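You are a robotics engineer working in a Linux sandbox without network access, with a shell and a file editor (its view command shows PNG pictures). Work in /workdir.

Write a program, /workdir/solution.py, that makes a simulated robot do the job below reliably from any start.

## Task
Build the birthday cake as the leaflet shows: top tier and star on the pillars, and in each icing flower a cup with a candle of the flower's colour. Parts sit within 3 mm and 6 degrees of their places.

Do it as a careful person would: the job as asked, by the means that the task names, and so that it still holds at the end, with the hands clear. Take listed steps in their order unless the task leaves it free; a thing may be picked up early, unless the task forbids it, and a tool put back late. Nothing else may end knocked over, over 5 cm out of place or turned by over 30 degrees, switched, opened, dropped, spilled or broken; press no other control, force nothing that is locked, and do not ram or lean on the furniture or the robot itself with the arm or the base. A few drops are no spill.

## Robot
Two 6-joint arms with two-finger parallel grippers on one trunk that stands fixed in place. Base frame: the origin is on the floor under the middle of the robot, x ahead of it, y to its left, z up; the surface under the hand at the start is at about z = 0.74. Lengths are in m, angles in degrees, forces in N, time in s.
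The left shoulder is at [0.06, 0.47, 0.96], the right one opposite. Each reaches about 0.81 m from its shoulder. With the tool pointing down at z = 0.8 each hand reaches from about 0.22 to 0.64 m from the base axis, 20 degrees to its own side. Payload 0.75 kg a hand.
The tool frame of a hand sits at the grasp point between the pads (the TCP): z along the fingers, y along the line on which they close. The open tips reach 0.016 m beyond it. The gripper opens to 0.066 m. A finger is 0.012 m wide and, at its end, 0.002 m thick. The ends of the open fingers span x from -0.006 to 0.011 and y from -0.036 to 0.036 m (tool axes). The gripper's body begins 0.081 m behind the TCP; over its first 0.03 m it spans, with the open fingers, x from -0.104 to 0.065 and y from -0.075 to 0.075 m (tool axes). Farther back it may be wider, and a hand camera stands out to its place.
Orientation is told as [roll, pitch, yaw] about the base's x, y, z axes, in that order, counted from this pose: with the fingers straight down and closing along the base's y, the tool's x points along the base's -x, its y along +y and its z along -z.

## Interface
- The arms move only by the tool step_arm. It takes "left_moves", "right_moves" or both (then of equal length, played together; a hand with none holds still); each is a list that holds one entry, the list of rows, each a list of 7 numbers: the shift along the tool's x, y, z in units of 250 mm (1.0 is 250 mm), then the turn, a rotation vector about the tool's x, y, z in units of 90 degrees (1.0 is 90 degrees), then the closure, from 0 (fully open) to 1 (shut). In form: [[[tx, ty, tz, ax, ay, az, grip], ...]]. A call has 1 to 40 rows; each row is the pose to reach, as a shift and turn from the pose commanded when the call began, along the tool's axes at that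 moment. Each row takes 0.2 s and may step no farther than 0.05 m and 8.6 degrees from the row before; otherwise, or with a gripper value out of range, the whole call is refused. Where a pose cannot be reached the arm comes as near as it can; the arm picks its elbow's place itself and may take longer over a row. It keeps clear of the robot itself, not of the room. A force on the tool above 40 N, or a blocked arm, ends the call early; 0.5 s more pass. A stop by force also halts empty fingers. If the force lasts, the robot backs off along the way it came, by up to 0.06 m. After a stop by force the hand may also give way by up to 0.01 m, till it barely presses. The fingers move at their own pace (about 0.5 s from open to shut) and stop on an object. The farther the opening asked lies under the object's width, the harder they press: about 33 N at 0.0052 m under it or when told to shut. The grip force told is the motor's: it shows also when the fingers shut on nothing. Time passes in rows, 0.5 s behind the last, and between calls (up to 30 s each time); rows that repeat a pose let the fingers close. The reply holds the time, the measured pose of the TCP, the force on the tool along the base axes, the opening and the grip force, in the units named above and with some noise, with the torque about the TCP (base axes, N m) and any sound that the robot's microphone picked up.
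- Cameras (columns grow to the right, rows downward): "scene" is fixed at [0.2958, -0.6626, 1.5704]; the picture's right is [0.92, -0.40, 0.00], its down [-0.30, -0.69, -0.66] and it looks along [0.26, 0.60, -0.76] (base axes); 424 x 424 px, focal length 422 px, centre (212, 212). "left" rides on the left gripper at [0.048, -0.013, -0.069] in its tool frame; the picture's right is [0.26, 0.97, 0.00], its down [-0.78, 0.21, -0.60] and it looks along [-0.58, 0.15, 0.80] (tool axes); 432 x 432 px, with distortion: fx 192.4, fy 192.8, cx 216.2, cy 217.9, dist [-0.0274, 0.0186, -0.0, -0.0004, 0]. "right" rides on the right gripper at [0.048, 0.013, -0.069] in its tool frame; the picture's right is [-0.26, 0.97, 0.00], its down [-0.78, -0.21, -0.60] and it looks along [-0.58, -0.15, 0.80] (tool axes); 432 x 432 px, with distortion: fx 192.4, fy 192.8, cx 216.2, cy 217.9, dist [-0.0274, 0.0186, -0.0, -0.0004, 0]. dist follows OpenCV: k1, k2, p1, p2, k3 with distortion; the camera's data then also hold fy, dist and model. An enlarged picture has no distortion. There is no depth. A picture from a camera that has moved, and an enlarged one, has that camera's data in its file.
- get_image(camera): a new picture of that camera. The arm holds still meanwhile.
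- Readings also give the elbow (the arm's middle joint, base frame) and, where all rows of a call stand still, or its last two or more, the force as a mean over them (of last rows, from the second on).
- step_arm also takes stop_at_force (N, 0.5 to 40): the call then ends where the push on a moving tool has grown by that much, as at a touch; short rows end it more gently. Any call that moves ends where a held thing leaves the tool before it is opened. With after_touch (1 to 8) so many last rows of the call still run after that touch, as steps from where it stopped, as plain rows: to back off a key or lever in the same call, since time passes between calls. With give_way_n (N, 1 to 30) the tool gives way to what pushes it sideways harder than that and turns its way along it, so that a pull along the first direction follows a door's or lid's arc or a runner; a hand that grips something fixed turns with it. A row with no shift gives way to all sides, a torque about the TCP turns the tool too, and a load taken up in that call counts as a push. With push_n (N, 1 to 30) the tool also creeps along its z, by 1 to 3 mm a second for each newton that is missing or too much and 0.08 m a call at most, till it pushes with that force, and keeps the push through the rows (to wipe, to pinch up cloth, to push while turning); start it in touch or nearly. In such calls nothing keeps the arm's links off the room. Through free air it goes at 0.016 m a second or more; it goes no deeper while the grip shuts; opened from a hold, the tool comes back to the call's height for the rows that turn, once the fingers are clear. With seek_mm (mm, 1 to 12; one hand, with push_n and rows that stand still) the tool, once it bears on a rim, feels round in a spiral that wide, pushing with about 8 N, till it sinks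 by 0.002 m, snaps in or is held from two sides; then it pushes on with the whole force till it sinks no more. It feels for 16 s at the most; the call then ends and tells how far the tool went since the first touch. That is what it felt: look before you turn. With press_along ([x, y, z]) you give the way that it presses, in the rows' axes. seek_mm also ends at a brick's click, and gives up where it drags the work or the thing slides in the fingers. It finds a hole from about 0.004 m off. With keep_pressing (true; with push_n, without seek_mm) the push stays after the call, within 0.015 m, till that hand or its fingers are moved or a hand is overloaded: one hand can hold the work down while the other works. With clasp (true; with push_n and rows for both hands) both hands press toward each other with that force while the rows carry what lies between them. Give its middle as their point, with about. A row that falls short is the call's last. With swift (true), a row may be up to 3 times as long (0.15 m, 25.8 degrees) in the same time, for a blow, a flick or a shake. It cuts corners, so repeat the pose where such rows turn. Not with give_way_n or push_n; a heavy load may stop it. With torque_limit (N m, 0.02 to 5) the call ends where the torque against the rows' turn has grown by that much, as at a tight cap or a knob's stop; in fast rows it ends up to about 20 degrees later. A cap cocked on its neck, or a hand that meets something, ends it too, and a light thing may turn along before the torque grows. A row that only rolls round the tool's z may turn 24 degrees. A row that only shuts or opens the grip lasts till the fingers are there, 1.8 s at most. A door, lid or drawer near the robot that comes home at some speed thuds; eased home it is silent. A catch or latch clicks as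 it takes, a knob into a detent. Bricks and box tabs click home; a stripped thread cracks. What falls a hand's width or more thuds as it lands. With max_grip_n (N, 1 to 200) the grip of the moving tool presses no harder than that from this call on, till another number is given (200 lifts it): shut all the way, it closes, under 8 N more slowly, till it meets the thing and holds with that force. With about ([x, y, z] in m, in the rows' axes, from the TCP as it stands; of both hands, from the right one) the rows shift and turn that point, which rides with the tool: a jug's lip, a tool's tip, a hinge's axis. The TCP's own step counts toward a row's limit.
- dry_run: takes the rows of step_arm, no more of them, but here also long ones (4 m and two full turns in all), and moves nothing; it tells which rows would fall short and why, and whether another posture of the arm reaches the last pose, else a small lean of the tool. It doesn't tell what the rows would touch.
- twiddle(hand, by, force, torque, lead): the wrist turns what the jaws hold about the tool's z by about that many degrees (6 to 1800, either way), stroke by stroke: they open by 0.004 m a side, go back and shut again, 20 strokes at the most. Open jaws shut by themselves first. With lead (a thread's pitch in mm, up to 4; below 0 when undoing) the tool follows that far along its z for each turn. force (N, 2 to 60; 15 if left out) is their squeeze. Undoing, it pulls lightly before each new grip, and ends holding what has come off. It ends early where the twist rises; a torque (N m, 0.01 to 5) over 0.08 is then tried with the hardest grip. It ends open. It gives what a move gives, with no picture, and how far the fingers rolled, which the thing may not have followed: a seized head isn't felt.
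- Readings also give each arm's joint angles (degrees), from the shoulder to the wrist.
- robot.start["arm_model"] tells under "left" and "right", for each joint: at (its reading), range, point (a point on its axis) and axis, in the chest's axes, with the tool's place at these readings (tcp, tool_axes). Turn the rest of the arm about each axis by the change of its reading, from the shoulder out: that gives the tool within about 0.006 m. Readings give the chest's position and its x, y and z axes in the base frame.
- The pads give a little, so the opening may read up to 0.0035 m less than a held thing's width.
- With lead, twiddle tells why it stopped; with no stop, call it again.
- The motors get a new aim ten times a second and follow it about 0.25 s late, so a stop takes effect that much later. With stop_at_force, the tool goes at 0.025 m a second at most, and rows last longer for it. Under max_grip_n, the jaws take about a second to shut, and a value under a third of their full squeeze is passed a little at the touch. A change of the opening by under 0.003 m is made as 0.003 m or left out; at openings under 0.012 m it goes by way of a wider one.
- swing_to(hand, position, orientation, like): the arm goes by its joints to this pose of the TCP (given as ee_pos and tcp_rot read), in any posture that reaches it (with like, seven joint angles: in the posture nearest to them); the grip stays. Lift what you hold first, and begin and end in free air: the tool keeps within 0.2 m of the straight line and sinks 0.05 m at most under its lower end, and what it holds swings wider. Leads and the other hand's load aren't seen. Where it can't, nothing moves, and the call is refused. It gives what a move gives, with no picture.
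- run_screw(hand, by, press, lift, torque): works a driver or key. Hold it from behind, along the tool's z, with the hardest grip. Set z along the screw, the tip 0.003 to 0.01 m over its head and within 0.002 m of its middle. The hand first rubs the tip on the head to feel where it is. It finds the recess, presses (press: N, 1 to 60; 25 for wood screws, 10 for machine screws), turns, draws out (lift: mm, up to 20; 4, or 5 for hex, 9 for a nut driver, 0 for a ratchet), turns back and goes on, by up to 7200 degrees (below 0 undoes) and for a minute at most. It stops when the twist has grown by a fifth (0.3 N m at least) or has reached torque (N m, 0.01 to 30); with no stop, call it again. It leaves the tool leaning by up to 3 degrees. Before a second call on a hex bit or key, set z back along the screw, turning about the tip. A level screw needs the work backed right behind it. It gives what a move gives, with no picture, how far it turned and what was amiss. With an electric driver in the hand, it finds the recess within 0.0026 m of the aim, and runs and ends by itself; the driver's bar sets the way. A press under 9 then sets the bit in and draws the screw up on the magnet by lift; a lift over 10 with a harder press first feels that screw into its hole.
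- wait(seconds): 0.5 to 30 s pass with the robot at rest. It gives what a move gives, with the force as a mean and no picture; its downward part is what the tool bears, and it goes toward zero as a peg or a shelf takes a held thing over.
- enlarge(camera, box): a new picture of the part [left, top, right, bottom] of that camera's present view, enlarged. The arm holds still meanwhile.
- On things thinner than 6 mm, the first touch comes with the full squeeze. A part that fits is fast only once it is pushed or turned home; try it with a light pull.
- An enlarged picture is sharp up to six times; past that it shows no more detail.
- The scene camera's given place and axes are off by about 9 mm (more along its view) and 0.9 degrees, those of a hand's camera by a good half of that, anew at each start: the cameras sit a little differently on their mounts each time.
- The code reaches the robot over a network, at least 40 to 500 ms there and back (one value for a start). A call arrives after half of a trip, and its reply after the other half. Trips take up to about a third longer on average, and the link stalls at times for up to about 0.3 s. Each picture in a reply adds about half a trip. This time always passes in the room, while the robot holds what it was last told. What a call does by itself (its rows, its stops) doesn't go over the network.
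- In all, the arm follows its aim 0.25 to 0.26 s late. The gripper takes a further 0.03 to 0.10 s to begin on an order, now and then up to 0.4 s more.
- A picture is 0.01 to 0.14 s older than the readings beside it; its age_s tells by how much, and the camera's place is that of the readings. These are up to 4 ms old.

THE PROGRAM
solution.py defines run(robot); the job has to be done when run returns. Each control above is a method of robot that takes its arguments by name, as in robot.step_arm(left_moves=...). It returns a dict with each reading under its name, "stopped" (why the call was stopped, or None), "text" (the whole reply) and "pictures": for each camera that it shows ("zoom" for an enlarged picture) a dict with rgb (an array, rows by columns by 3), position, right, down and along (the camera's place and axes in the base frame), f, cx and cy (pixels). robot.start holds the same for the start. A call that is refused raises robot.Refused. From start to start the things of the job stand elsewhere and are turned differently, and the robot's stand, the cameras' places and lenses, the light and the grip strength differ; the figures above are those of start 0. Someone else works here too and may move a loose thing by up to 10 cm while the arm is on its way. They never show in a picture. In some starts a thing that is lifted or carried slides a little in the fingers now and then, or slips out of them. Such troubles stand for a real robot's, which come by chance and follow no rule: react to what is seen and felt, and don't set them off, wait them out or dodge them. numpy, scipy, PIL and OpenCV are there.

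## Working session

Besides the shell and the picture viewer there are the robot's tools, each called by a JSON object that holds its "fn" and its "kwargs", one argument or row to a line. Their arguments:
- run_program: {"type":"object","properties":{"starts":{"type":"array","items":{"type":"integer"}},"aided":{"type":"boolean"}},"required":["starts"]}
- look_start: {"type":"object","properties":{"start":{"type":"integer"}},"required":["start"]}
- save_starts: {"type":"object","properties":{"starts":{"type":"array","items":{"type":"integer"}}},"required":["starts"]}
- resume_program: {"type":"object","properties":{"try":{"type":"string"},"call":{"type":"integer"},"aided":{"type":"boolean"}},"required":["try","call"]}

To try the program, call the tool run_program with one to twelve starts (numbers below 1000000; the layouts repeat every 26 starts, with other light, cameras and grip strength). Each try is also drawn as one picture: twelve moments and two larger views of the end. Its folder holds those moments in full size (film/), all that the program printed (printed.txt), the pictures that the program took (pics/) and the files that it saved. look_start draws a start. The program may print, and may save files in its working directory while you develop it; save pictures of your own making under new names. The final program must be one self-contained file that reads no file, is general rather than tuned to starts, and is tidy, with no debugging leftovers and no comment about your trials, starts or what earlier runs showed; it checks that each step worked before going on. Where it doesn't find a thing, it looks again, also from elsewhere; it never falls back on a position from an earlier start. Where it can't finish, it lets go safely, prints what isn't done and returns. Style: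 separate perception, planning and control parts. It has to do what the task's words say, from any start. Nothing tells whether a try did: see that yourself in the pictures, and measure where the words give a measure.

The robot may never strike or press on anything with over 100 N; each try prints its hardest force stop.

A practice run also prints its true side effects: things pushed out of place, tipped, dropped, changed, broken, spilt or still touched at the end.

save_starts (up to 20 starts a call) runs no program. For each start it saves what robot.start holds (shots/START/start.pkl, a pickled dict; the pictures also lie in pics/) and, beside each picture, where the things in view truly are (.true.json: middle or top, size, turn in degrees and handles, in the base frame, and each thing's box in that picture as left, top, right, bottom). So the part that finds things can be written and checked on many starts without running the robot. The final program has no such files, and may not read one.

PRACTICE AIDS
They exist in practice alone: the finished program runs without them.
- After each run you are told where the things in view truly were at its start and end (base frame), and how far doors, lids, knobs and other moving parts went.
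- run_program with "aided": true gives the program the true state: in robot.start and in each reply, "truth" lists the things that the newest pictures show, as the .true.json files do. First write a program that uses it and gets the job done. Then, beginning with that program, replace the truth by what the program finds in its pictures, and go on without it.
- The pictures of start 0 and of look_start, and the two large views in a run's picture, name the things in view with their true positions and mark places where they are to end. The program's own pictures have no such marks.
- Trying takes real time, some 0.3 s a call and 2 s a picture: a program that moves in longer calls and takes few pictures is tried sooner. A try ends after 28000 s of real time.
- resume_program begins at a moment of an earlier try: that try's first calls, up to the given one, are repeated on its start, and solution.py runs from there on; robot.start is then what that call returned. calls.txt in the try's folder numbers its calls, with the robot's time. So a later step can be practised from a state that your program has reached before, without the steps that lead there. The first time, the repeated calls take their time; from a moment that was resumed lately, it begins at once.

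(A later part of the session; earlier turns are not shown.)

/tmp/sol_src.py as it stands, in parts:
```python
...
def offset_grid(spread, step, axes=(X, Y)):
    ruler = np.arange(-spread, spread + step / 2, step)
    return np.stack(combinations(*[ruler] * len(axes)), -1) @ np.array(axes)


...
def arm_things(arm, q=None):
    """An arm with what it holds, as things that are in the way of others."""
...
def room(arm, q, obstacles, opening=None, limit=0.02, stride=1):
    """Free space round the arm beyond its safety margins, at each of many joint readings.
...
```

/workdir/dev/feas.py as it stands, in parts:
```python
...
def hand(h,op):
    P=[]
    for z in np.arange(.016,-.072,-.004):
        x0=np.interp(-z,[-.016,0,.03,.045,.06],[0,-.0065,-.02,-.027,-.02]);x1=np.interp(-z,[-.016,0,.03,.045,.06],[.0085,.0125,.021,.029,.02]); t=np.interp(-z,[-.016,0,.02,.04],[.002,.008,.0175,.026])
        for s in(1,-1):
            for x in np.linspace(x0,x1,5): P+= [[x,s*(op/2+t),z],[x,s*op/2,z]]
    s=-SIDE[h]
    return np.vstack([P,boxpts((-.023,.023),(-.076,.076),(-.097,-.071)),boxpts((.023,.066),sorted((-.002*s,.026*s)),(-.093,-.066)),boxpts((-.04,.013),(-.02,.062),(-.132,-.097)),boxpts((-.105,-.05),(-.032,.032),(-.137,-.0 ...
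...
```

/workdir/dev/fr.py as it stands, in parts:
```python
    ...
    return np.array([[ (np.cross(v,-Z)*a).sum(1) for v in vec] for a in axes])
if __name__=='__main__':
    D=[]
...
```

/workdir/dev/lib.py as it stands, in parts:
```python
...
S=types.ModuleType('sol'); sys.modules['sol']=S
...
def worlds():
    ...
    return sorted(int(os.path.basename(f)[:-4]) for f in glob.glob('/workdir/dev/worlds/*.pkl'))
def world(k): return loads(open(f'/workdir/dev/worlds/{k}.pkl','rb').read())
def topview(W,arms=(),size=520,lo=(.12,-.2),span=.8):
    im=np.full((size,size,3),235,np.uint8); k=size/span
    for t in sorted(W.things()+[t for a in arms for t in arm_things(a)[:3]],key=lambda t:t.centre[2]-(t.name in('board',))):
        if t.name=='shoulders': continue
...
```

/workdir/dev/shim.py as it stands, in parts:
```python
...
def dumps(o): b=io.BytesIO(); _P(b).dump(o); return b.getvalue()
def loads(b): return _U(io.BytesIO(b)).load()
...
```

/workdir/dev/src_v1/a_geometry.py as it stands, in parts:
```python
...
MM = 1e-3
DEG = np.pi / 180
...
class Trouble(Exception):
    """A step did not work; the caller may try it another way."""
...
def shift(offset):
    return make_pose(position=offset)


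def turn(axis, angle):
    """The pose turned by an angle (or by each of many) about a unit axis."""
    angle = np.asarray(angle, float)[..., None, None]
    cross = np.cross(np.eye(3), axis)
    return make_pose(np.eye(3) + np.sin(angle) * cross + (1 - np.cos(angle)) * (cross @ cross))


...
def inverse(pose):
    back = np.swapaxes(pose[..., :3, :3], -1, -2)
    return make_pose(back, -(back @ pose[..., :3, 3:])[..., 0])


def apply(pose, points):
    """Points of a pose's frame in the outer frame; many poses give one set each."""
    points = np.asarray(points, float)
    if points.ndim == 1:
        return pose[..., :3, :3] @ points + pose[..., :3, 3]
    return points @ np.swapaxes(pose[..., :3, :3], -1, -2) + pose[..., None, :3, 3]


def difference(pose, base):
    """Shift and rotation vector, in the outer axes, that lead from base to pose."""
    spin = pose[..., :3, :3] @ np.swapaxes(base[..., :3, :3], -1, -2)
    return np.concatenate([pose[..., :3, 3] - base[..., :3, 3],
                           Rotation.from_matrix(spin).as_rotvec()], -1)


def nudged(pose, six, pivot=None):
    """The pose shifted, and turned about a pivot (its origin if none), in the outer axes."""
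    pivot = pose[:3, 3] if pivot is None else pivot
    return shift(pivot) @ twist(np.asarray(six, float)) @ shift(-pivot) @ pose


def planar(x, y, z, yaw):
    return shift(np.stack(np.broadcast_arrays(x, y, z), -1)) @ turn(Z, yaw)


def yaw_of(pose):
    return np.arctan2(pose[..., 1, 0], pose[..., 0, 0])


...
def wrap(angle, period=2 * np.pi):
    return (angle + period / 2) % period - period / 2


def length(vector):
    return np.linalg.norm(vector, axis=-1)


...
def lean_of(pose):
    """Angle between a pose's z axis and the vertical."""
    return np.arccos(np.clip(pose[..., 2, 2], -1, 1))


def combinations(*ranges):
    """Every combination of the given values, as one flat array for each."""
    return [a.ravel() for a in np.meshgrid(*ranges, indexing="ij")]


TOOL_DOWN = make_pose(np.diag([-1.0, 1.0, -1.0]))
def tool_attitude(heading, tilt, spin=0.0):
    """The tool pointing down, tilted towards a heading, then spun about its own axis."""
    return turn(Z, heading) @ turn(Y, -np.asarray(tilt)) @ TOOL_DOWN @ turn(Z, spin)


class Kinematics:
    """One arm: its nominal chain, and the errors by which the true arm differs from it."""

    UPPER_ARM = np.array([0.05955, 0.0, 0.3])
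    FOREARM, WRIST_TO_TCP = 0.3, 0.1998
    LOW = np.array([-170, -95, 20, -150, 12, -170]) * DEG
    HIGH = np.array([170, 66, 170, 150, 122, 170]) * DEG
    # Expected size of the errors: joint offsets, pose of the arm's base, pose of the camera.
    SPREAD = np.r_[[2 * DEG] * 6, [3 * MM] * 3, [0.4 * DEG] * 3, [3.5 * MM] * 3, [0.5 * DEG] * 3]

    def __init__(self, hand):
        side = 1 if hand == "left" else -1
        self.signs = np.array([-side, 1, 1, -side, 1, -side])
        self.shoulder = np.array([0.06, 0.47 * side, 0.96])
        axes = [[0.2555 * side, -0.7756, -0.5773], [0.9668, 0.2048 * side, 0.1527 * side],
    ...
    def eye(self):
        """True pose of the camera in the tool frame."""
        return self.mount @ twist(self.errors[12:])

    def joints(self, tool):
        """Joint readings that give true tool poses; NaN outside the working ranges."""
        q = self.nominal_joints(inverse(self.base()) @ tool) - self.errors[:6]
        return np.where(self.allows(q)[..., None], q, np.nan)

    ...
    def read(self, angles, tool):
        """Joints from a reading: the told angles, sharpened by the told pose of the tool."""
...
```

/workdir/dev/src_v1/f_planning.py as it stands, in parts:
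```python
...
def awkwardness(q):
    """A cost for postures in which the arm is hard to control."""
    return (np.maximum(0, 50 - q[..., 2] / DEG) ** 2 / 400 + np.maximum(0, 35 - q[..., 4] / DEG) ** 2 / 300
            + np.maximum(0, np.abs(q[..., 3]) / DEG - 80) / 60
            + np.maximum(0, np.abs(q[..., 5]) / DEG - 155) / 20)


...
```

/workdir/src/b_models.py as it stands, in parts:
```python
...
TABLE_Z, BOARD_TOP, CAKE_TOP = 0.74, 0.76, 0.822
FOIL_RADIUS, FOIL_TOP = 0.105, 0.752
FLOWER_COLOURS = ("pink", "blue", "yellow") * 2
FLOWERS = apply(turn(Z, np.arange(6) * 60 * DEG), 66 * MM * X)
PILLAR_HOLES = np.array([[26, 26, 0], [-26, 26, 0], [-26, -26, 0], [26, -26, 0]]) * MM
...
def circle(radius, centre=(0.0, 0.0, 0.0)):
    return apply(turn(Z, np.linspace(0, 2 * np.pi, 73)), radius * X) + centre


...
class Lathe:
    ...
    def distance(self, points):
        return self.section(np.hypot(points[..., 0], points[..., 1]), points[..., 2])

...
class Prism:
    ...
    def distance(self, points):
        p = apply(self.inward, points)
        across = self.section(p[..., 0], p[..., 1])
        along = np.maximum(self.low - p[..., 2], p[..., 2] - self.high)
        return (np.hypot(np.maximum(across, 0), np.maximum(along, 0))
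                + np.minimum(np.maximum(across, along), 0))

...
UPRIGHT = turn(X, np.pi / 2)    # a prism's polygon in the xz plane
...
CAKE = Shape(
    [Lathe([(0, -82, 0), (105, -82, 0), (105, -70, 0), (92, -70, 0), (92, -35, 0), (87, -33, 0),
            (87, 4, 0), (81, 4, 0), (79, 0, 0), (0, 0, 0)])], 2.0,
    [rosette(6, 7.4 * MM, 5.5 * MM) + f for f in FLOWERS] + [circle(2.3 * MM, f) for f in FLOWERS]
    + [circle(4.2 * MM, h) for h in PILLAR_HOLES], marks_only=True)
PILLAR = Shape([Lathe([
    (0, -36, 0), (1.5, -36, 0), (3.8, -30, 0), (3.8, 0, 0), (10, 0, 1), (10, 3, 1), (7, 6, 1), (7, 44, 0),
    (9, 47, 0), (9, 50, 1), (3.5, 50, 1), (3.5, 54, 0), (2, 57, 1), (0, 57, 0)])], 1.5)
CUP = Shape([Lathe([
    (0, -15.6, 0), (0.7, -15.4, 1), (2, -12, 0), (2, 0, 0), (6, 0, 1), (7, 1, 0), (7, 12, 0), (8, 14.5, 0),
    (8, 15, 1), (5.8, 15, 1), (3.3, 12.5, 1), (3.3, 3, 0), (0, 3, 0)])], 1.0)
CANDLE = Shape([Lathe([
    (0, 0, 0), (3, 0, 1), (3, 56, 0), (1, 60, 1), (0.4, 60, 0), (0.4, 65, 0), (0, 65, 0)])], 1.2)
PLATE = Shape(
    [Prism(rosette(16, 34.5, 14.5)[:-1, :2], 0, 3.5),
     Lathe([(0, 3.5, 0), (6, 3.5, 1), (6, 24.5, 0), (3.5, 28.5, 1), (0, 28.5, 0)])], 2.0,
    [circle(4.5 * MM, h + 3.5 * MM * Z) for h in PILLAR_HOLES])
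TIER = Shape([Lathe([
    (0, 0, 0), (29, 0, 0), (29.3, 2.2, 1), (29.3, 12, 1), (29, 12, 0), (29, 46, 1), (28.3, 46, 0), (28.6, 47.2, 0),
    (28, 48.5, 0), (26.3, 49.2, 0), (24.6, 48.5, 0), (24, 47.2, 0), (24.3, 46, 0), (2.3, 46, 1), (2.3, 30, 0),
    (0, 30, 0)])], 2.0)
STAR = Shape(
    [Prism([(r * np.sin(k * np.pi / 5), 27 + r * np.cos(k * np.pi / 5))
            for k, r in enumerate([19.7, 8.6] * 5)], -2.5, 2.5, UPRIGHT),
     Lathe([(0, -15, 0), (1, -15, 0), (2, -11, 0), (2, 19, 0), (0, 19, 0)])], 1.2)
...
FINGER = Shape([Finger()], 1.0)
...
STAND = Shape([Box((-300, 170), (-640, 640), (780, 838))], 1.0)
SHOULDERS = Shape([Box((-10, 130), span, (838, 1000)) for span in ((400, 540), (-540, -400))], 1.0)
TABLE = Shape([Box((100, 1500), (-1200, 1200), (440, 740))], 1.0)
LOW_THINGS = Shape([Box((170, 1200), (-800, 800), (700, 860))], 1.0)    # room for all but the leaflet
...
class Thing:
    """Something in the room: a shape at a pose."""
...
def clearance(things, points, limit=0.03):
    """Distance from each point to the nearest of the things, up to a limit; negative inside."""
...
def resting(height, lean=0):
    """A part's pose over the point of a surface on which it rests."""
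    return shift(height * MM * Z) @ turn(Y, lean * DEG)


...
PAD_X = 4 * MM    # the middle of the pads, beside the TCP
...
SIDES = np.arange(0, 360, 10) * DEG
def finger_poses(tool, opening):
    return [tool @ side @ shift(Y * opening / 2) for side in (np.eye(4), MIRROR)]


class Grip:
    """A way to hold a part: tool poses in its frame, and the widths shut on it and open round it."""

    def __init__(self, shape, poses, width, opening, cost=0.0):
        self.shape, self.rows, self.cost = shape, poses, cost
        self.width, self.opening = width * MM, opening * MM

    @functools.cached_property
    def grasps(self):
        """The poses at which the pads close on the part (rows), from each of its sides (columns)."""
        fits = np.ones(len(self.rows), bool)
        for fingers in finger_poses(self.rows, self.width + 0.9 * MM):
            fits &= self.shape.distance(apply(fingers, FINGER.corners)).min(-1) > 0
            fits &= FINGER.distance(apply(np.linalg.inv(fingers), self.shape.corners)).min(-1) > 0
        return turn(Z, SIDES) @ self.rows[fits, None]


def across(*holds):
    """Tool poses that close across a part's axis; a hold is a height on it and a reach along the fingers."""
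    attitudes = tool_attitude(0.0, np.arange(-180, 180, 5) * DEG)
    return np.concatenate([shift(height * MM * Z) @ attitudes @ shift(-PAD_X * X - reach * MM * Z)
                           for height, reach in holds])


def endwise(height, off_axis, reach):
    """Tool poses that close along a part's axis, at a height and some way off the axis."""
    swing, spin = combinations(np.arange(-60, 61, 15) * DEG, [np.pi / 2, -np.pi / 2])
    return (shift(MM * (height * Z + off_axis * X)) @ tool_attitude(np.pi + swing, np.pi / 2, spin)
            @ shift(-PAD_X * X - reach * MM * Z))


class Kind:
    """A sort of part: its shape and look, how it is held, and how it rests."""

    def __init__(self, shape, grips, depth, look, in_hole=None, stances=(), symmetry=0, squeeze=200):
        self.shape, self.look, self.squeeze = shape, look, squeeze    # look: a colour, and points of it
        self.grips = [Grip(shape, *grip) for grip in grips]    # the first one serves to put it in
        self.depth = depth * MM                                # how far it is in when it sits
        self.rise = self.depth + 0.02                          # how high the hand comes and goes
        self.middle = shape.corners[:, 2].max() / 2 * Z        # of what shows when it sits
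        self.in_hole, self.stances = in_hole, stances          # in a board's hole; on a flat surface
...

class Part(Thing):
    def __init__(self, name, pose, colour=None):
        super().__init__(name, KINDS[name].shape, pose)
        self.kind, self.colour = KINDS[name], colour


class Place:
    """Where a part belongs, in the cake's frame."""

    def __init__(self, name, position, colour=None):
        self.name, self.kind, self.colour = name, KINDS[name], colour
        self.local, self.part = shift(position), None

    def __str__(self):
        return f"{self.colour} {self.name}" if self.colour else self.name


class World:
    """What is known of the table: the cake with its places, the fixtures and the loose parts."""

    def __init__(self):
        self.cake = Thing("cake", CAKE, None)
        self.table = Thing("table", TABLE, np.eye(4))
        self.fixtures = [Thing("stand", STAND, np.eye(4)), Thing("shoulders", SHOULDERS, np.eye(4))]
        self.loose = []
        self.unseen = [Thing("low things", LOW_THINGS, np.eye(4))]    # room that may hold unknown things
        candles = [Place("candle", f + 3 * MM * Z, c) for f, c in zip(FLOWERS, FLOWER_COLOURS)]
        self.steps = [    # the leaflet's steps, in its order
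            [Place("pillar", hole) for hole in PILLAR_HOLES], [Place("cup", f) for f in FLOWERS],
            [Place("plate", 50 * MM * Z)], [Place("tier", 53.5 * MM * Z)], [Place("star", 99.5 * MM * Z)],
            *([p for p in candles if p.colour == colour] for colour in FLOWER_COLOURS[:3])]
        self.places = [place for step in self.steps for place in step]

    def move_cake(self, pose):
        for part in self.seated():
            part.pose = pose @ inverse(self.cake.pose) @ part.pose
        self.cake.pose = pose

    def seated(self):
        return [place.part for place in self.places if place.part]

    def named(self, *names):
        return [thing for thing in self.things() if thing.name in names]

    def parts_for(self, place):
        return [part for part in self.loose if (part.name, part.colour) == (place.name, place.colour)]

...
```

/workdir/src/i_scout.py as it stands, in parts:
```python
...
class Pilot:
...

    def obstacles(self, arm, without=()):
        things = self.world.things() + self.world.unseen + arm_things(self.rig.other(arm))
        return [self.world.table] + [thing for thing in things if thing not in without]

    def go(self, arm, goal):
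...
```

```bash
cd /workdir; sed -i 's/HIGH = np.array(\[170, 66, 170/HIGH = np.array([170, 69, 170/' src/a_geometry.py; python3 - <<'EOF'
p='src/b_models.py'; s=open(p).read()
a=s.index('class Grip:'); b=s.index('class Part(Thing)')
s=s[:a]+'''class Grip:
    """A way to hold a part: tool poses in its frame, and the widths shut on it and open round it."""

    def __init__(self, shape, poses, width, opening, cost=0.0, sides=SIDES):
        self.shape, self.poses, self.cost, self.sides = shape, poses, cost, sides
        self.width, self.opening = width * MM, opening * MM

    @functools.cached_property
    def grasps(self):
        """The poses at which the pads close on the part (rows), from each of its sides (columns)."""
        fits = np.ones(len(self.poses), bool)
        for fingers in finger_poses(self.poses, self.width + 0.9 * MM):
            fits &= self.shape.distance(apply(fingers, FINGER.corners)).min(-1) > 0
            fits &= FINGER.distance(apply(np.linalg.inv(fingers), self.shape.corners)).min(-1) > 0
        return turn(Z, self.sides) @ self.poses[fits, None]


def across(*holds):
    """Tool poses that close across a part's axis; a hold is a height on it and a reach along the fingers."""
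    attitudes = tool_attitude(0.0, np.arange(-180, 180, 5) * DEG)
    return np.concatenate([shift(height * MM * Z) @ attitudes @ shift(-PAD_X * X - reach * MM * Z)
                           for height, reach in holds])


def endwise(height, off_axis):
    """Tool poses that close along a part's axis, at a height and some way off the axis."""
    swing, spin = combinations(np.arange(-60, 61, 15) * DEG, [np.pi / 2, -np.pi / 2])
    return (shift(MM * (height * Z + off_axis * X)) @ tool_attitude(np.pi + swing, np.pi / 2, spin)
            @ shift(-PAD_X * X - 13 * MM * Z))


class Kind:
    """A sort of part: its shape and look, how it is held, and how it rests."""

    def __init__(self, shape, depth, look, in_hole, stances, grips, other_grips=(), symmetry=0, squeeze=200):
        self.shape, self.look, self.squeeze = shape, look, squeeze    # look: a colour, and points of it
        self.depth = depth * MM                                       # how far it is in when it sits
        self.rise = self.depth + 0.02                                 # how high the hand comes and goes
        self.middle = shape.corners[:, 2].max() / 2 * Z               # of what shows when it sits
        self.in_hole, self.stances = in_hole, stances                 # in a board's hole; on a surface
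        self.grips = [Grip(shape, *grip) for grip in grips]
        self.other_grips = [Grip(shape, *grip) for grip in other_grips]    # only to lay it elsewhere
        self.symmetry = symmetry                                      # equal turns; 0 for a round part


def on_axis(*heights):
    return np.outer(heights, Z) * MM


KINDS = {
    "pillar": Kind(
        PILLAR, 36, ("white speck", on_axis(3, 25, 47, 50)), resting(19), [resting(10, 91)],
        [(across((22, 9), (30, 9)), 14, 26)], [(across((-14, 12)), 7.6, 16, 0.5)]),
    "cup": Kind(
        CUP, 15, ("white speck", on_axis(3, 8, 13)), resting(0), [resting(7, 86), resting(15, 180)],
        [(across((8, 12), (9, 13.5)), 16, 24)],
        [(across((-8, 12), (-8, 13.5)), 4, 12, 0.4), (endwise(7.5, 5.5), 15, 23, 0.5),
         (endwise(7.5, 7.5), 15, 23, 1.0), (endwise(7.5, 9), 15, 23, 2.0)]),
    "plate": Kind(
        PLATE, 7, ("white", circle(43 * MM, 4 * MM * Z)[:-1:6]), None, [resting(0)],
        [(across((16, 9)), 12, 20)], symmetry=4),
    "tier": Kind(
        TIER, 25, ("mint", circle(20 * MM, 46 * MM * Z)[:-1:9]), None, [resting(0), resting(29.3, 90)],
        [(across((30, 4)), 58, 66)], squeeze=4),
    "star": Kind(
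        STAR, 15, ("gold speck", on_axis(22, 27, 33)), resting(-2), [shift(2.5 * MM * Z) @ UPRIGHT],
        [(across((27, 8)), 5, 13, 0.0, SIDES[::18]),
         (turn(Z, np.pi / 2) @ across((33, 10), (33, 14.5)), 37.5, 46, 0.6, SIDES[::18])], symmetry=2),
    "candle": Kind(
        CANDLE, 12, ("{} speck", on_axis(22, 29, 36, 44, 53)), resting(-17), [resting(3, 90)],
        [(across((38, 9), (46, 9)), 6, 14), (across((46, 14)), 6, 14, 0.4)]),
}


'''+s[b:]
a=s.index('class Place:'); b=s.index('    def seated(self)')
s=s[:a]+'''class Place:
    """Where a part belongs, in the cake's frame, and the place of the part that takes it up."""

    def __init__(self, name, position, colour=None, support=None):
        self.name, self.kind, self.colour, self.support = name, KINDS[name], colour, support
        self.local, self.part = shift(position), None

    def __str__(self):
        return f"{self.colour} {self.name}" if self.colour else self.name


class World:
    """What is known of the table: the cake with its places, the fixtures and the loose parts."""

    def __init__(self):
        self.cake, self.cake_home = Thing("cake", CAKE, None), None
        self.table = Thing("table", TABLE, np.eye(4))
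        self.fixtures = [Thing("stand", STAND, np.eye(4)), Thing("shoulders", SHOULDERS, np.eye(4))]
        self.loose = []
        self.unseen = [Thing("low things", LOW_THINGS, np.eye(4))]    # room that may hold unknown things
        cups = [Place("cup", flower) for flower in FLOWERS]
        plate = Place("plate", 50 * MM * Z)
        tier = Place("tier", 53.5 * MM * Z, support=plate)
        candles = [Place("candle", flower + 3 * MM * Z, colour, cup)
                   for flower, colour, cup in zip(FLOWERS, FLOWER_COLOURS, cups)]
        self.steps = [    # the leaflet's steps, in its order
            [Place("pillar", hole) for hole in PILLAR_HOLES], cups, [plate], [tier],
            [Place("star", 99.5 * MM * Z, support=tier)], candles[0::3], candles[1::3], candles[2::3]]
        self.places = [place for step in self.steps for place in step]

    def move_cake(self, pose):
        for part in self.seated():
            part.pose = pose @ inverse(self.cake.pose) @ part.pose
        self.cake.pose = pose

    def around(self, without=(), cake=None):
        """Everything that may be in the way, with the cake and its parts at another pose if given."""
        change = np.eye(4) if cake is None else cake @ inverse(self.cake.pose)
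        moved = [self.cake] + self.seated() if cake is not None else []
        return [Thing(thing.name, thing.shape, change @ thing.pose) if thing in moved else thing
                for thing in [self.table] + self.things() if thing not in without]

'''+s[b:]
open(p,'w').write(s)
EOF
cat > src/g_moves.py <<'EOF'


# ======================================================================================
# Planning: how a part is taken and put, and how the cake is brought round
# ======================================================================================

def awkwardness(q):
    """A cost for postures in which the arm is hard to control."""
    return (np.maximum(0, 50 - q[..., 2] / DEG) ** 2 / 400 + np.maximum(0, 35 - q[..., 4] / DEG) ** 2 / 300
            + np.maximum(0, np.abs(q[..., 3]) / DEG - 80) / 60
            + np.maximum(0, np.abs(q[..., 5]) / DEG - 155) / 20)


class Stations:
    """Short paths of tool poses along which an arm might work, with their costs.

    Each pose of a path has its own obstacles. A cost is a lower bound until the room along
    its path is checked; slack is taken off the safety margins.
    """

    def __init__(self, arm, paths, scenes, opening, slack=0.0):
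        self.arm, self.paths, self.scenes, self.opening, self.slack = arm, paths, scenes, opening, slack
        self.q = np.full(paths.shape[:-2] + (6,), np.nan)
        downward = paths[..., 0, 2, 2] < 0.1
        self.q[downward] = arm.kinematics.joints(paths[downward])
        cost = awkwardness(self.q).mean(-1) + length(np.diff(self.q, axis=-2)).sum(-1)
        self.cost, self.checked = np.where(np.isnan(cost), np.inf, cost), np.zeros(cost.shape, bool)

    @classmethod
    def from_above(cls, arm, tools, obstacles, opening, rise, slack=0.0):
        paths = shift(np.outer([0, rise / 2, rise], Z)) @ tools[..., None, :, :]
        return cls(arm, paths, [obstacles] * 3, opening, slack)

    def check(self, merit, count=40):
        """Checks the room at the unchecked stations of least finite merit."""
        merit = np.where(self.checked, np.inf, merit).ravel()
        which = np.argsort(merit)[:min(count, np.isfinite(merit).sum())]
        self.checked.flat[which] = True
        q, least = self.q.reshape(self.cost.size, -1, 6)[which], np.full(len(which), 5 * MM)
        for level, stride in [(0, 11), (0, 1)] + [(level, 3) for level in range(1, q.shape[1])]:
            left = least >= -self.slack
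            if left.any():
                spare = room(self.arm, q[left, level], self.scenes[level], self.opening, 5 * MM, stride)
                least[left] = np.minimum(least[left], spare)
        self.cost.flat[which] += np.where(least < -self.slack, np.inf, (1 - least / (5 * MM)) ** 2)

    def best(self, limit=np.inf, extra=0.0):
        """Index of the cheapest station with room, or None if it costs more than a limit."""
        while (merit := self.cost + extra).min() < limit:
            index = np.unravel_index(merit.argmin(), merit.shape)
            if self.checked[index]:
                return index
            self.check(np.where(merit < limit, merit, np.inf))
        return None


def cheapest(first, second, limit, symmetry=0):
    """The pair of stations in one row that costs least, under a limit: its cost and indices, or None.

    With a symmetry, only columns that lie an equal part of a whole turn apart go together.
    """
    def mates(costs):
        if not symmetry:
            return costs.min(1, keepdims=True)
        return np.tile(costs.reshape(len(costs), symmetry, -1).min(1), symmetry)

    while (total := first.cost + mates(second.cost)).min() < limit:
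        one = np.unravel_index(total.argmin(), total.shape)
        alone = np.full(total.shape, np.inf)
        alone[one] = 0
        other = np.unravel_index((second.cost + mates(alone)).argmin(), second.cost.shape)
        if first.checked[one] and second.checked[other]:
            return total[one], one, other
        for own, partner in ((first, second), (second, first)):
            merit = own.cost + mates(partner.cost)
            if not own.checked.flat[merit.argmin()]:
                own.check(np.where(merit < limit, merit, np.inf))
    return None


class Transfer:
    """How an arm takes a part (a grip, and the tool in the part's frame) and where it goes.

    It goes to a place on the cake or, with none, is laid at the goal to be taken anew.
    """

    def __init__(self, arm, part, grip, grasp, goal, place, cost):
        self.arm, self.part, self.grip, self.grasp = arm, part, grip, grasp
        self.goal, self.place, self.cost = goal, place, cost


class Stroke:
    """One slide of the cake between the fingertips: its poses, and each arm's tool poses."""

    def __init__(self, cakes, tools):
        self.cakes, self.tools = cakes, tools


def steepest(poses, grasps):
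    """For each row of grasps and each pose of a part, the column in which the tool is most upright."""
    return np.einsum("pi,rsi->rps", poses[:, 2, :3], grasps[..., :3, 2]).argmin(-1)


def laying_poses(world, part):
    """Poses in which a part may be laid on a free spot of a board."""
    kind, others = part.kind, [thing for thing in world.loose if thing is not part]
    x, y = combinations([-0.05, 0.0, 0.05], [-0.09, -0.045, 0.0, 0.045, 0.09])
    spots = np.vstack([apply(board.pose, np.c_[x, y, 0 * x]) for board in world.named("board")] + [np.empty((0, 3))])
    spots = spots[clearance(others, spots + 0.01 * Z, 0.1) > kind.shape.radius + 0.015]
    lying = shift(-apply(kind.stances[0], kind.shape.centre) * [1, 1, 0]) @ kind.stances[0]
    return (shift(spots)[:, None] @ turn(Z, np.arange(0, 360, 20) * DEG) @ lying).reshape(-1, 4, 4)


FINGERTIP = np.array([PAD_X, 0, 16 * MM])
SHUT = 1 * MM
CLASP_GAP, CLASP_HEIGHT, CLASP_RISE = 0.011, TABLE_Z + 6 * MM, 0.03


class Planner:
    """Chooses the next move for the world as it stands."""

    def __init__(self, arms, world, limit, slack=0.0):
        self.arms, self.world, self.limit, self.slack = arms, world, limit, slack
        self.taking, self.putting = functools.cache(self.taking), functools.cache(self.putting)

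    def taking(self, arm, part, grip):
        tools = on_its_rest(part, self.world) @ grip.grasps
        stations = Stations.from_above(
            arm, tools, self.world.around([part]), grip.opening, part.kind.rise, self.slack)
        for failed in part.failures:
            off = difference(failed @ np.linalg.inv(tools.reshape(-1, 4, 4)) @ tools.reshape(-1, 4, 4), tools.reshape(-1, 4, 4))
            alike = (length(off[:, :3]) < 8 * MM) & (length(off[:, 3:]) < 20 * DEG)
            stations.cost += 0.8 * alike.reshape(tools.shape[:2])
        stations.cost += grip.cost
        return stations

    def putting(self, arm, place, grip, cake):
        pose = self.world.cake.pose if cake is None else cake.pose
        return Stations.from_above(
            arm, pose @ place.local @ grip.grasps, self.world.around(cake=pose), grip.opening, place.kind.rise)

    def nearness(self, part):
        """A bonus for a part that lies where the hands need room to turn the cake."""
        return 0.8 * (length((part.centre - self.world.cake.pose[:3, 3])[:2]) < FOIL_RADIUS + 0.07)

    def direct(self, places, parts, cake=None):
        """The best transfer of one of the parts to one of the places; far pillars come first."""
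        best, bound = None, np.inf
        for arm, part, place in itertools.product(self.arms, parts, places):
            goal = (cake or self.world.cake).pose @ place.local
            bias = -self.nearness(part) - 25 * (place.name == "pillar") * length(goal[:3, 3] - arm.kinematics.shoulder)
            for grip in part.kind.grips:
                taking = self.taking(arm, part, grip)
                limit = min(self.limit, bound - bias)
                found = taking.cost.min() < limit and cheapest(
                    taking, self.putting(arm, place, grip, cake), limit, part.kind.symmetry)
                if found:
                    cost, one, other = found
                    turned = goal @ turn(Z, grip.sides[other[1]] - grip.sides[one[1]])
                    best, bound = Transfer(arm, part, grip, grip.grasps[one], turned, place, cost), cost + bias
        return best

    def handy_arm(self, part):
        """An arm that can take a part from its upper side, as it has to be held to be put in."""
        for arm, grip in itertools.product(self.arms, part.kind.grips):
            from_top = np.where(grip.grasps[..., 2, 2] < -np.cos(56 * DEG), 0, np.inf)
            if self.taking(arm, part, grip).best(self.limit - 0.6, from_top):
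                return arm
        return None

    def relay(self, part):
        """The best way to lay a part where it is handy, or None."""
        kind, poses, best = part.kind, laying_poses(self.world, part), None
        obstacles, limit = self.world.around([part]), self.limit + 1.5
        for arm in self.arms:
            grips = [grip for grip in kind.grips + kind.other_grips if self.taking(arm, part, grip).best(self.limit)]
            near = poses[length(poses[:, :3, 3] - arm.kinematics.shoulder) < 0.62]
            if not grips or not len(near):
                continue
            afterwards = self.retaking_costs(arm, kind, near, obstacles)
            near, afterwards = near[np.isfinite(afterwards)], afterwards[np.isfinite(afterwards)]
            for grip in grips if len(near) else ():
                columns = steepest(near, grip.grasps)
                tools = near @ np.take_along_axis(grip.grasps, columns[..., None, None], 1)
                laying = Stations.from_above(arm, shift(2 * MM * Z) @ tools, obstacles, grip.opening, kind.rise)
                laying.cost += afterwards
                found = cheapest(self.taking(arm, part, grip), laying, limit)
                if found:
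                    limit, one, other = found
                    best = Transfer(arm, part, grip, grip.grasps[one], tools[other] @ inverse(grip.grasps[one]), None, limit)
        return best

    def retaking_costs(self, arm, kind, poses, obstacles):
        """What it costs to take a part from each pose as it has to be held; infinite for all but the best."""
        grip = kind.grips[-1]
        from_top = lean_of(TOOL_DOWN @ grip.grasps[:, 0])
        grasps = grip.grasps[(from_top > 44 * DEG) & (from_top < 51 * DEG)]
        tools = poses @ np.take_along_axis(grasps, steepest(poses, grasps)[..., None, None], 1)
        stations = Stations.from_above(arm, tools, obstacles, grip.opening, kind.rise, 1 * MM)
        for _ in range(2):
            stations.check(np.where(stations.cost == stations.cost.min(0), stations.cost, np.inf), 90)
        return np.where(stations.checked, stations.cost, np.inf).min(0)

    def working_spot(self, arm):
        """Where the cake may stand, near its own place, within easy reach of both arms and most of one."""
        world, here = self.world, self.world.cake.pose[:3, 3]
        spots = np.vstack([here, world.cake_home[:3, 3] + offset_grid(0.16, 0.01)])
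        others = [thing for thing in world.fixtures + world.loose]
        rims = spots[:, None] * [1, 1, 0] + circle(FOIL_RADIUS, FOIL_TOP * Z)[::3]
        spare = clearance(others, rims, 0.05).min(1)
        cost = length(spots - world.cake_home[:3, 3]) + 4 * (0.05 - spare) + np.where(spare < 0.01, np.inf, 0)
        for each in self.arms:
            cost += 2.5 * np.maximum(0, length((spots - each.kinematics.shoulder)[:, :2]) - (0.68 if each is arm else 0.7))
        cost[0] -= 0.03
        return spots[cost.argmin()]

    def better_stand(self, places, part, arm):
        """A pose of the cake, with few strokes to it, at which a part can go to one of the places."""
        spot, yaw = self.working_spot(arm), yaw_of(self.world.cake.pose)
        for turns in ((0, -30, 30, -60, 60), (-90, 90, -120, 120), (-150, 150, 180)):
            offers = []
            for angle in np.array(turns) * DEG:
                cake = Thing("cake", CAKE, planar(*spot, yaw + angle))
                if angle or length(spot - self.world.cake.pose[:3, 3]) > 0.01:
                    transfer = self.direct(places, [part], cake)
                    if transfer and transfer.cost < self.limit - 0.3:
                        astray = abs(wrap(yaw + angle - yaw_of(self.world.cake_home)))
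                        offers.append((transfer.cost + 0.1 * abs(angle) + 0.1 * astray, cake.pose))
            if offers:
                return min(offers, key=lambda offer: offer[0])[1]
        return None

    def stroke(self, target):
        """The longest stroke that brings the cake towards a pose, or None."""
        start = self.world.cake.pose
        way = np.r_[target[:3, 3] - start[:3, 3], 0, 0, wrap(yaw_of(target) - yaw_of(start))]
        fewest = int(abs(way[5]) / (75 * DEG)) + 1
        for count in sorted({fewest, fewest + 1, 2 * fewest + 1, 3 * fewest + 2}):
            cakes = np.array([nudged(start, way * share / count) for share in np.linspace(0, 1, 3)])
            sides = np.arange(40, 141, 10) * DEG - way[5] / count / 2
            clasps = [self.clasping(arm, cakes, sides + half) for arm, half in zip(self.arms, (0, np.pi))]
            found = cheapest(*clasps, self.limit + 3.5)
            if found:
                return Stroke(cakes, {arm: stations.paths[index][:3]
                                      for arm, stations, index in zip(self.arms, clasps, found[1:])})
        return None

    def clasping(self, arm, cakes, sides):
        """Stations at which the shut fingertips go along beside the cake's foil, at each of some sides."""
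        veer, tilt, spin, follow = (values[:, None] for values in combinations(
            np.arange(-60, 61, 15) * DEG, np.arange(25, 61, 7) * DEG, np.arange(4) * 90 * DEG, (0.0, 0.5)))
        turned = wrap(yaw_of(cakes) - yaw_of(cakes[1]))
        outward = sides[:, None, None] + turned - turned[0]
        tips = cakes[:, :3, 3] * [1, 1, 0] + apply(turn(Z, outward), [FOIL_RADIUS + CLASP_GAP, 0, CLASP_HEIGHT])
        attitudes = tool_attitude(outward[..., 1:2] + np.pi + veer + follow * turned, tilt, spin)
        paths = shift(tips) @ attitudes @ shift(-FINGERTIP)
        paths = np.concatenate([paths, shift(CLASP_RISE * Z) @ paths[:, :, ::2]], 2)
        scenes = [self.world.around(cake=cakes[n]) for n in (0, 1, 2, 0, 2)]
        stations = Stations(arm, paths, scenes, SHUT)
        stations.cost = awkwardness(stations.q).max(-1) + 0.3 * length(stations.q[..., 2, :] - stations.q[..., 0, :])
        stations.cost[np.isnan(stations.cost)] = np.inf
        return stations

    def next_move(self, places):
        """A transfer or a stroke that helps to fill one of the places, or None."""
        parts = sorted(self.world.parts_for(places[0]), key=lambda part: -self.nearness(part))
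        if move := self.direct(places, parts):
            return move
        handy = {part: self.handy_arm(part) for part in parts}
        for part in parts:
            if not handy[part] and self.nearness(part) and (move := self.relay(part)):
                return move
        for part in [part for part in parts if handy[part]][:2]:
            stand = self.better_stand(places, part, handy[part])
            if stand is not None:
                if move := self.stroke(stand):
                    return move
                parts = [part for part in self.world.loose if self.nearness(part)]
                return next(filter(None, map(self.relay, parts)), None)
        return next(filter(None, map(self.relay, [part for part in parts if not handy[part]])), None)


def on_its_rest(part, world):
    """A part's pose, lifted out of the surface under it if it was measured a little too low."""
    if part.pose[2, 2] > 0.7:
        return part.pose
    under = [world.table, world.cake] + world.named("board")
    sunk = -clearance(under, apply(part.pose, part.shape.corners) * [1, 1, 1], 0.0).min()
    lowest = apply(part.pose, part.shape.corners)[:, 2].min()
    return shift(Z * min(sunk, max(z - lowest for z in (TABLE_Z, BOARD_TOP, CAKE_TOP) if z - lowest < 5 * MM), 4 * MM).clip(0)) @ part.pose if sunk else part.pose


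def next_move(arms, world, places):
    """The next move towards filling the places: an easy one if there is one."""
    for limit, slack in ((2.2, 0.0), (3.5, 1.5 * MM), (7.0, 3.5 * MM)):
        if move := Planner(arms, world, limit, slack).next_move(places):
            return move
    raise Trouble(f"no way was found to put in the {places[0]}")
EOF
python3 - <<'EOF'
p='/workdir/src/g_moves.py'; s=open(p).read()
a=s.index('def on_its_rest'); b=s.index('def next_move(arms')
s=s[:a]+s[b:]
s=s.replace('''def laying_poses(''','''def on_its_rest(part):
    """A part's pose, lifted onto the surface under it where it was measured a little too low."""
    sunk = np.array([TABLE_Z, BOARD_TOP, CAKE_TOP]) - apply(part.pose, part.shape.corners)[:, 2].min()
    return shift(Z * max(sunk[sunk < 3 * MM], default=0.0).clip(0)) @ part.pose if (sunk < 3 * MM).any() else part.pose


def laying_poses(''').replace('on_its_rest(part, self.world)','on_its_rest(part)')
s=s.replace('''    return shift(Z * max(sunk[sunk < 3 * MM], default=0.0).clip(0)) @ part.pose if (sunk < 3 * MM).any() else part.pose''','''    return shift(Z * sunk[sunk < 3 * MM].max(initial=0.0)) @ part.pose''')
s=s.replace('''            off = difference(failed @ np.linalg.inv(tools.reshape(-1, 4, 4)) @ tools.reshape(-1, 4, 4), tools.reshape(-1, 4, 4))
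''','''            off = difference(tools.reshape(-1, 4, 4), failed)
''')
open(p,'w').write(s)
p='/workdir/src/b_models.py'; s=open(p).read()
s=s.replace('''        self.kind, self.colour = KINDS[name], colour


class Place''','''        self.kind, self.colour = KINDS[name], colour
        self.failures = []    # tool poses at which it could not be taken


class Place''')
open(p,'w').write(s)
p='/workdir/src/i_scout.py'; s=open(p).read()
s=s.replace('''    def obstacles(self, arm, without=()):
        things = self.world.things() + self.world.unseen + arm_things(self.rig.other(arm))
        return [self.world.table] + [thing for thing in things if thing not in without]
''','''    def obstacles(self, arm):
        return self.world.around() + self.world.unseen + arm_things(self.rig.other(arm))
''')
open(p,'w').write(s)
p='/workdir/dev/lib.py'; s=open(p).read()
s=s.replace("def world(k): return loads(open(f'/workdir/dev/worlds/{k}.pkl','rb').read())","""def world(k):
    job=loads(open(f'/workdir/dev/worlds/{k}.pkl','rb').read()); W=job.world; N=World(); W.steps,W.places=N.steps,N.places; W.cake_home=W.cake.pose.copy(); W.unseen=[]
    for p in W.loose: p.failures=[]
    return job""")
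open(p,'w').write(s)
EOF
cat > dev/sim.py <<'EOF'
from lib import *
import multiprocessing,traceback
def sim(k):
    job=world(k); W=job.world; arms=job.rig.arms; out=f'{k}: '; t=time.process_time(); n=0
    try:
        for step in W.steps:
            out+=' '+step[0].name[:3]+':'
            while (P:=[p for p in step if not p.part]):
                n+=1; assert n<70
                t1=time.process_time(); m=S.next_move(arms,W,P); dt=time.process_time()-t1
                if isinstance(m,Stroke): out+=f' <{wrap(yaw_of(m.cakes[2])-yaw_of(m.cakes[0]))/DEG:.0f},{length(m.cakes[2][:3,3]-m.cakes[0][:3,3])*100:.0f}>'; W.move_cake(m.cakes[2])
                elif m.place: out+=f' {m.arm.hand[0]}{m.cost:.1f}'+('e' if m.grip is not m.part.kind.grips[0] else ''); m.part.pose=m.goal; m.place.part=m.part; W.loose.remove(m.part)
                else: out+=f' R{(m.part.kind.grips+m.part.kind.other_grips).index(m.grip)}({m.cost:.1f})'; m.part.pose=m.goal
                if dt>6: out+=f'[{dt:.0f}s]'
        while abs(wrap(yaw_of(W.cake.pose)-yaw_of(W.cake_home)))>12*DEG or length(W.cake.pose[:3,3]-W.cake_home[:3,3])>.03:
            n+=1; assert n<70
            m=Planner(arms,W,3).stroke(W.cake_home); out+=f' <{wrap(yaw_of(m.cakes[2])-yaw_of(m.cakes[0]))/DEG:.0f},{length(m.cakes[2][:3,3]-m.cakes[0][:3,3])*100:.0f}>'; W.move_cake(m.cakes[2])
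    except Exception: out+=' FAIL '+traceback.format_exc()[-300:]; open(f'/tmp/fail{k}.pkl','wb').write(dumps(job))
    print(out,f'| {n} moves {time.process_time()-t:.0f}s',flush=True)
if __name__=='__main__':
    with multiprocessing.Pool(2) as p: p.map(sim,[int(a) for a in sys.argv[1:]] or worlds(),1)
EOF
cd dev; export OMP_NUM_THREADS=1 OPENBLAS_NUM_THREADS=1; timeout 560 python3 sim.py 1 2 3 0
```

```text
1:  pil: r0.3 r0.3 r0.3 r0.3 cup: l1.1 l0.8 l1.6 l2.0 R2(1.2) <60,0> l0.7 R2(1.2) <60,0> l0.7 pla: r0.2 tie: r0.3 sta: r0.2 can: l0.2 l0.8e can: l0.2 l0.2 can: l0.2 <-60,0> l0.2 <-60,0> | 25 moves 21s
2:  pil: r0.3 r0.3 r0.3 r0.3 cup: l1.9 R2(1.1) l0.6 R2(1.2) l0.9 R2(1.1) <-60,0> l0.6 R3(1.7) <-60,0> l0.6 R0(1.2) <-60,0> l0.6 pla: r0.1 tie: r0.3 sta: r0.2 can: l0.2 <-60,0> l0.2 can: l0.2 <-60,0> l0.3 can: l0.2 <-60,0> l0.3 | 30 moves 28s
0:  pil: r0.3 r0.3 r0.3 r0.3 cup: l0.2 l0.7 R1(1.3) l1.5 <30,4> l1.7 R2(1.4) <60,0> l0.7 R3(3.5) <60,0> l0.7 pla: r0.2 tie: r0.3 sta: r0.3 can: l0.2 l0.9e can: l0.2 l0.8 can: l0.2 <-60,0> l0.7 <-45,2> <-45,2> | 28 moves 16s
3:  pil: r0.3 r0.3 r0.3 r0.3 cup: l0.2 l0.8 R1(1.3) l0.6 R0(0.7) l1.1 R0(0.8) l2.2 R0(1.0) <-60,0> l1.0 pla: r0.2 tie: r0.3 sta: r0.2 can: l0.2 l0.2 can: l0.2 <-60,0> l0.2 can: l0.2 <-60,0> l0.2 <60,0> <60,0> <60,0> | 29 moves 28s
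```

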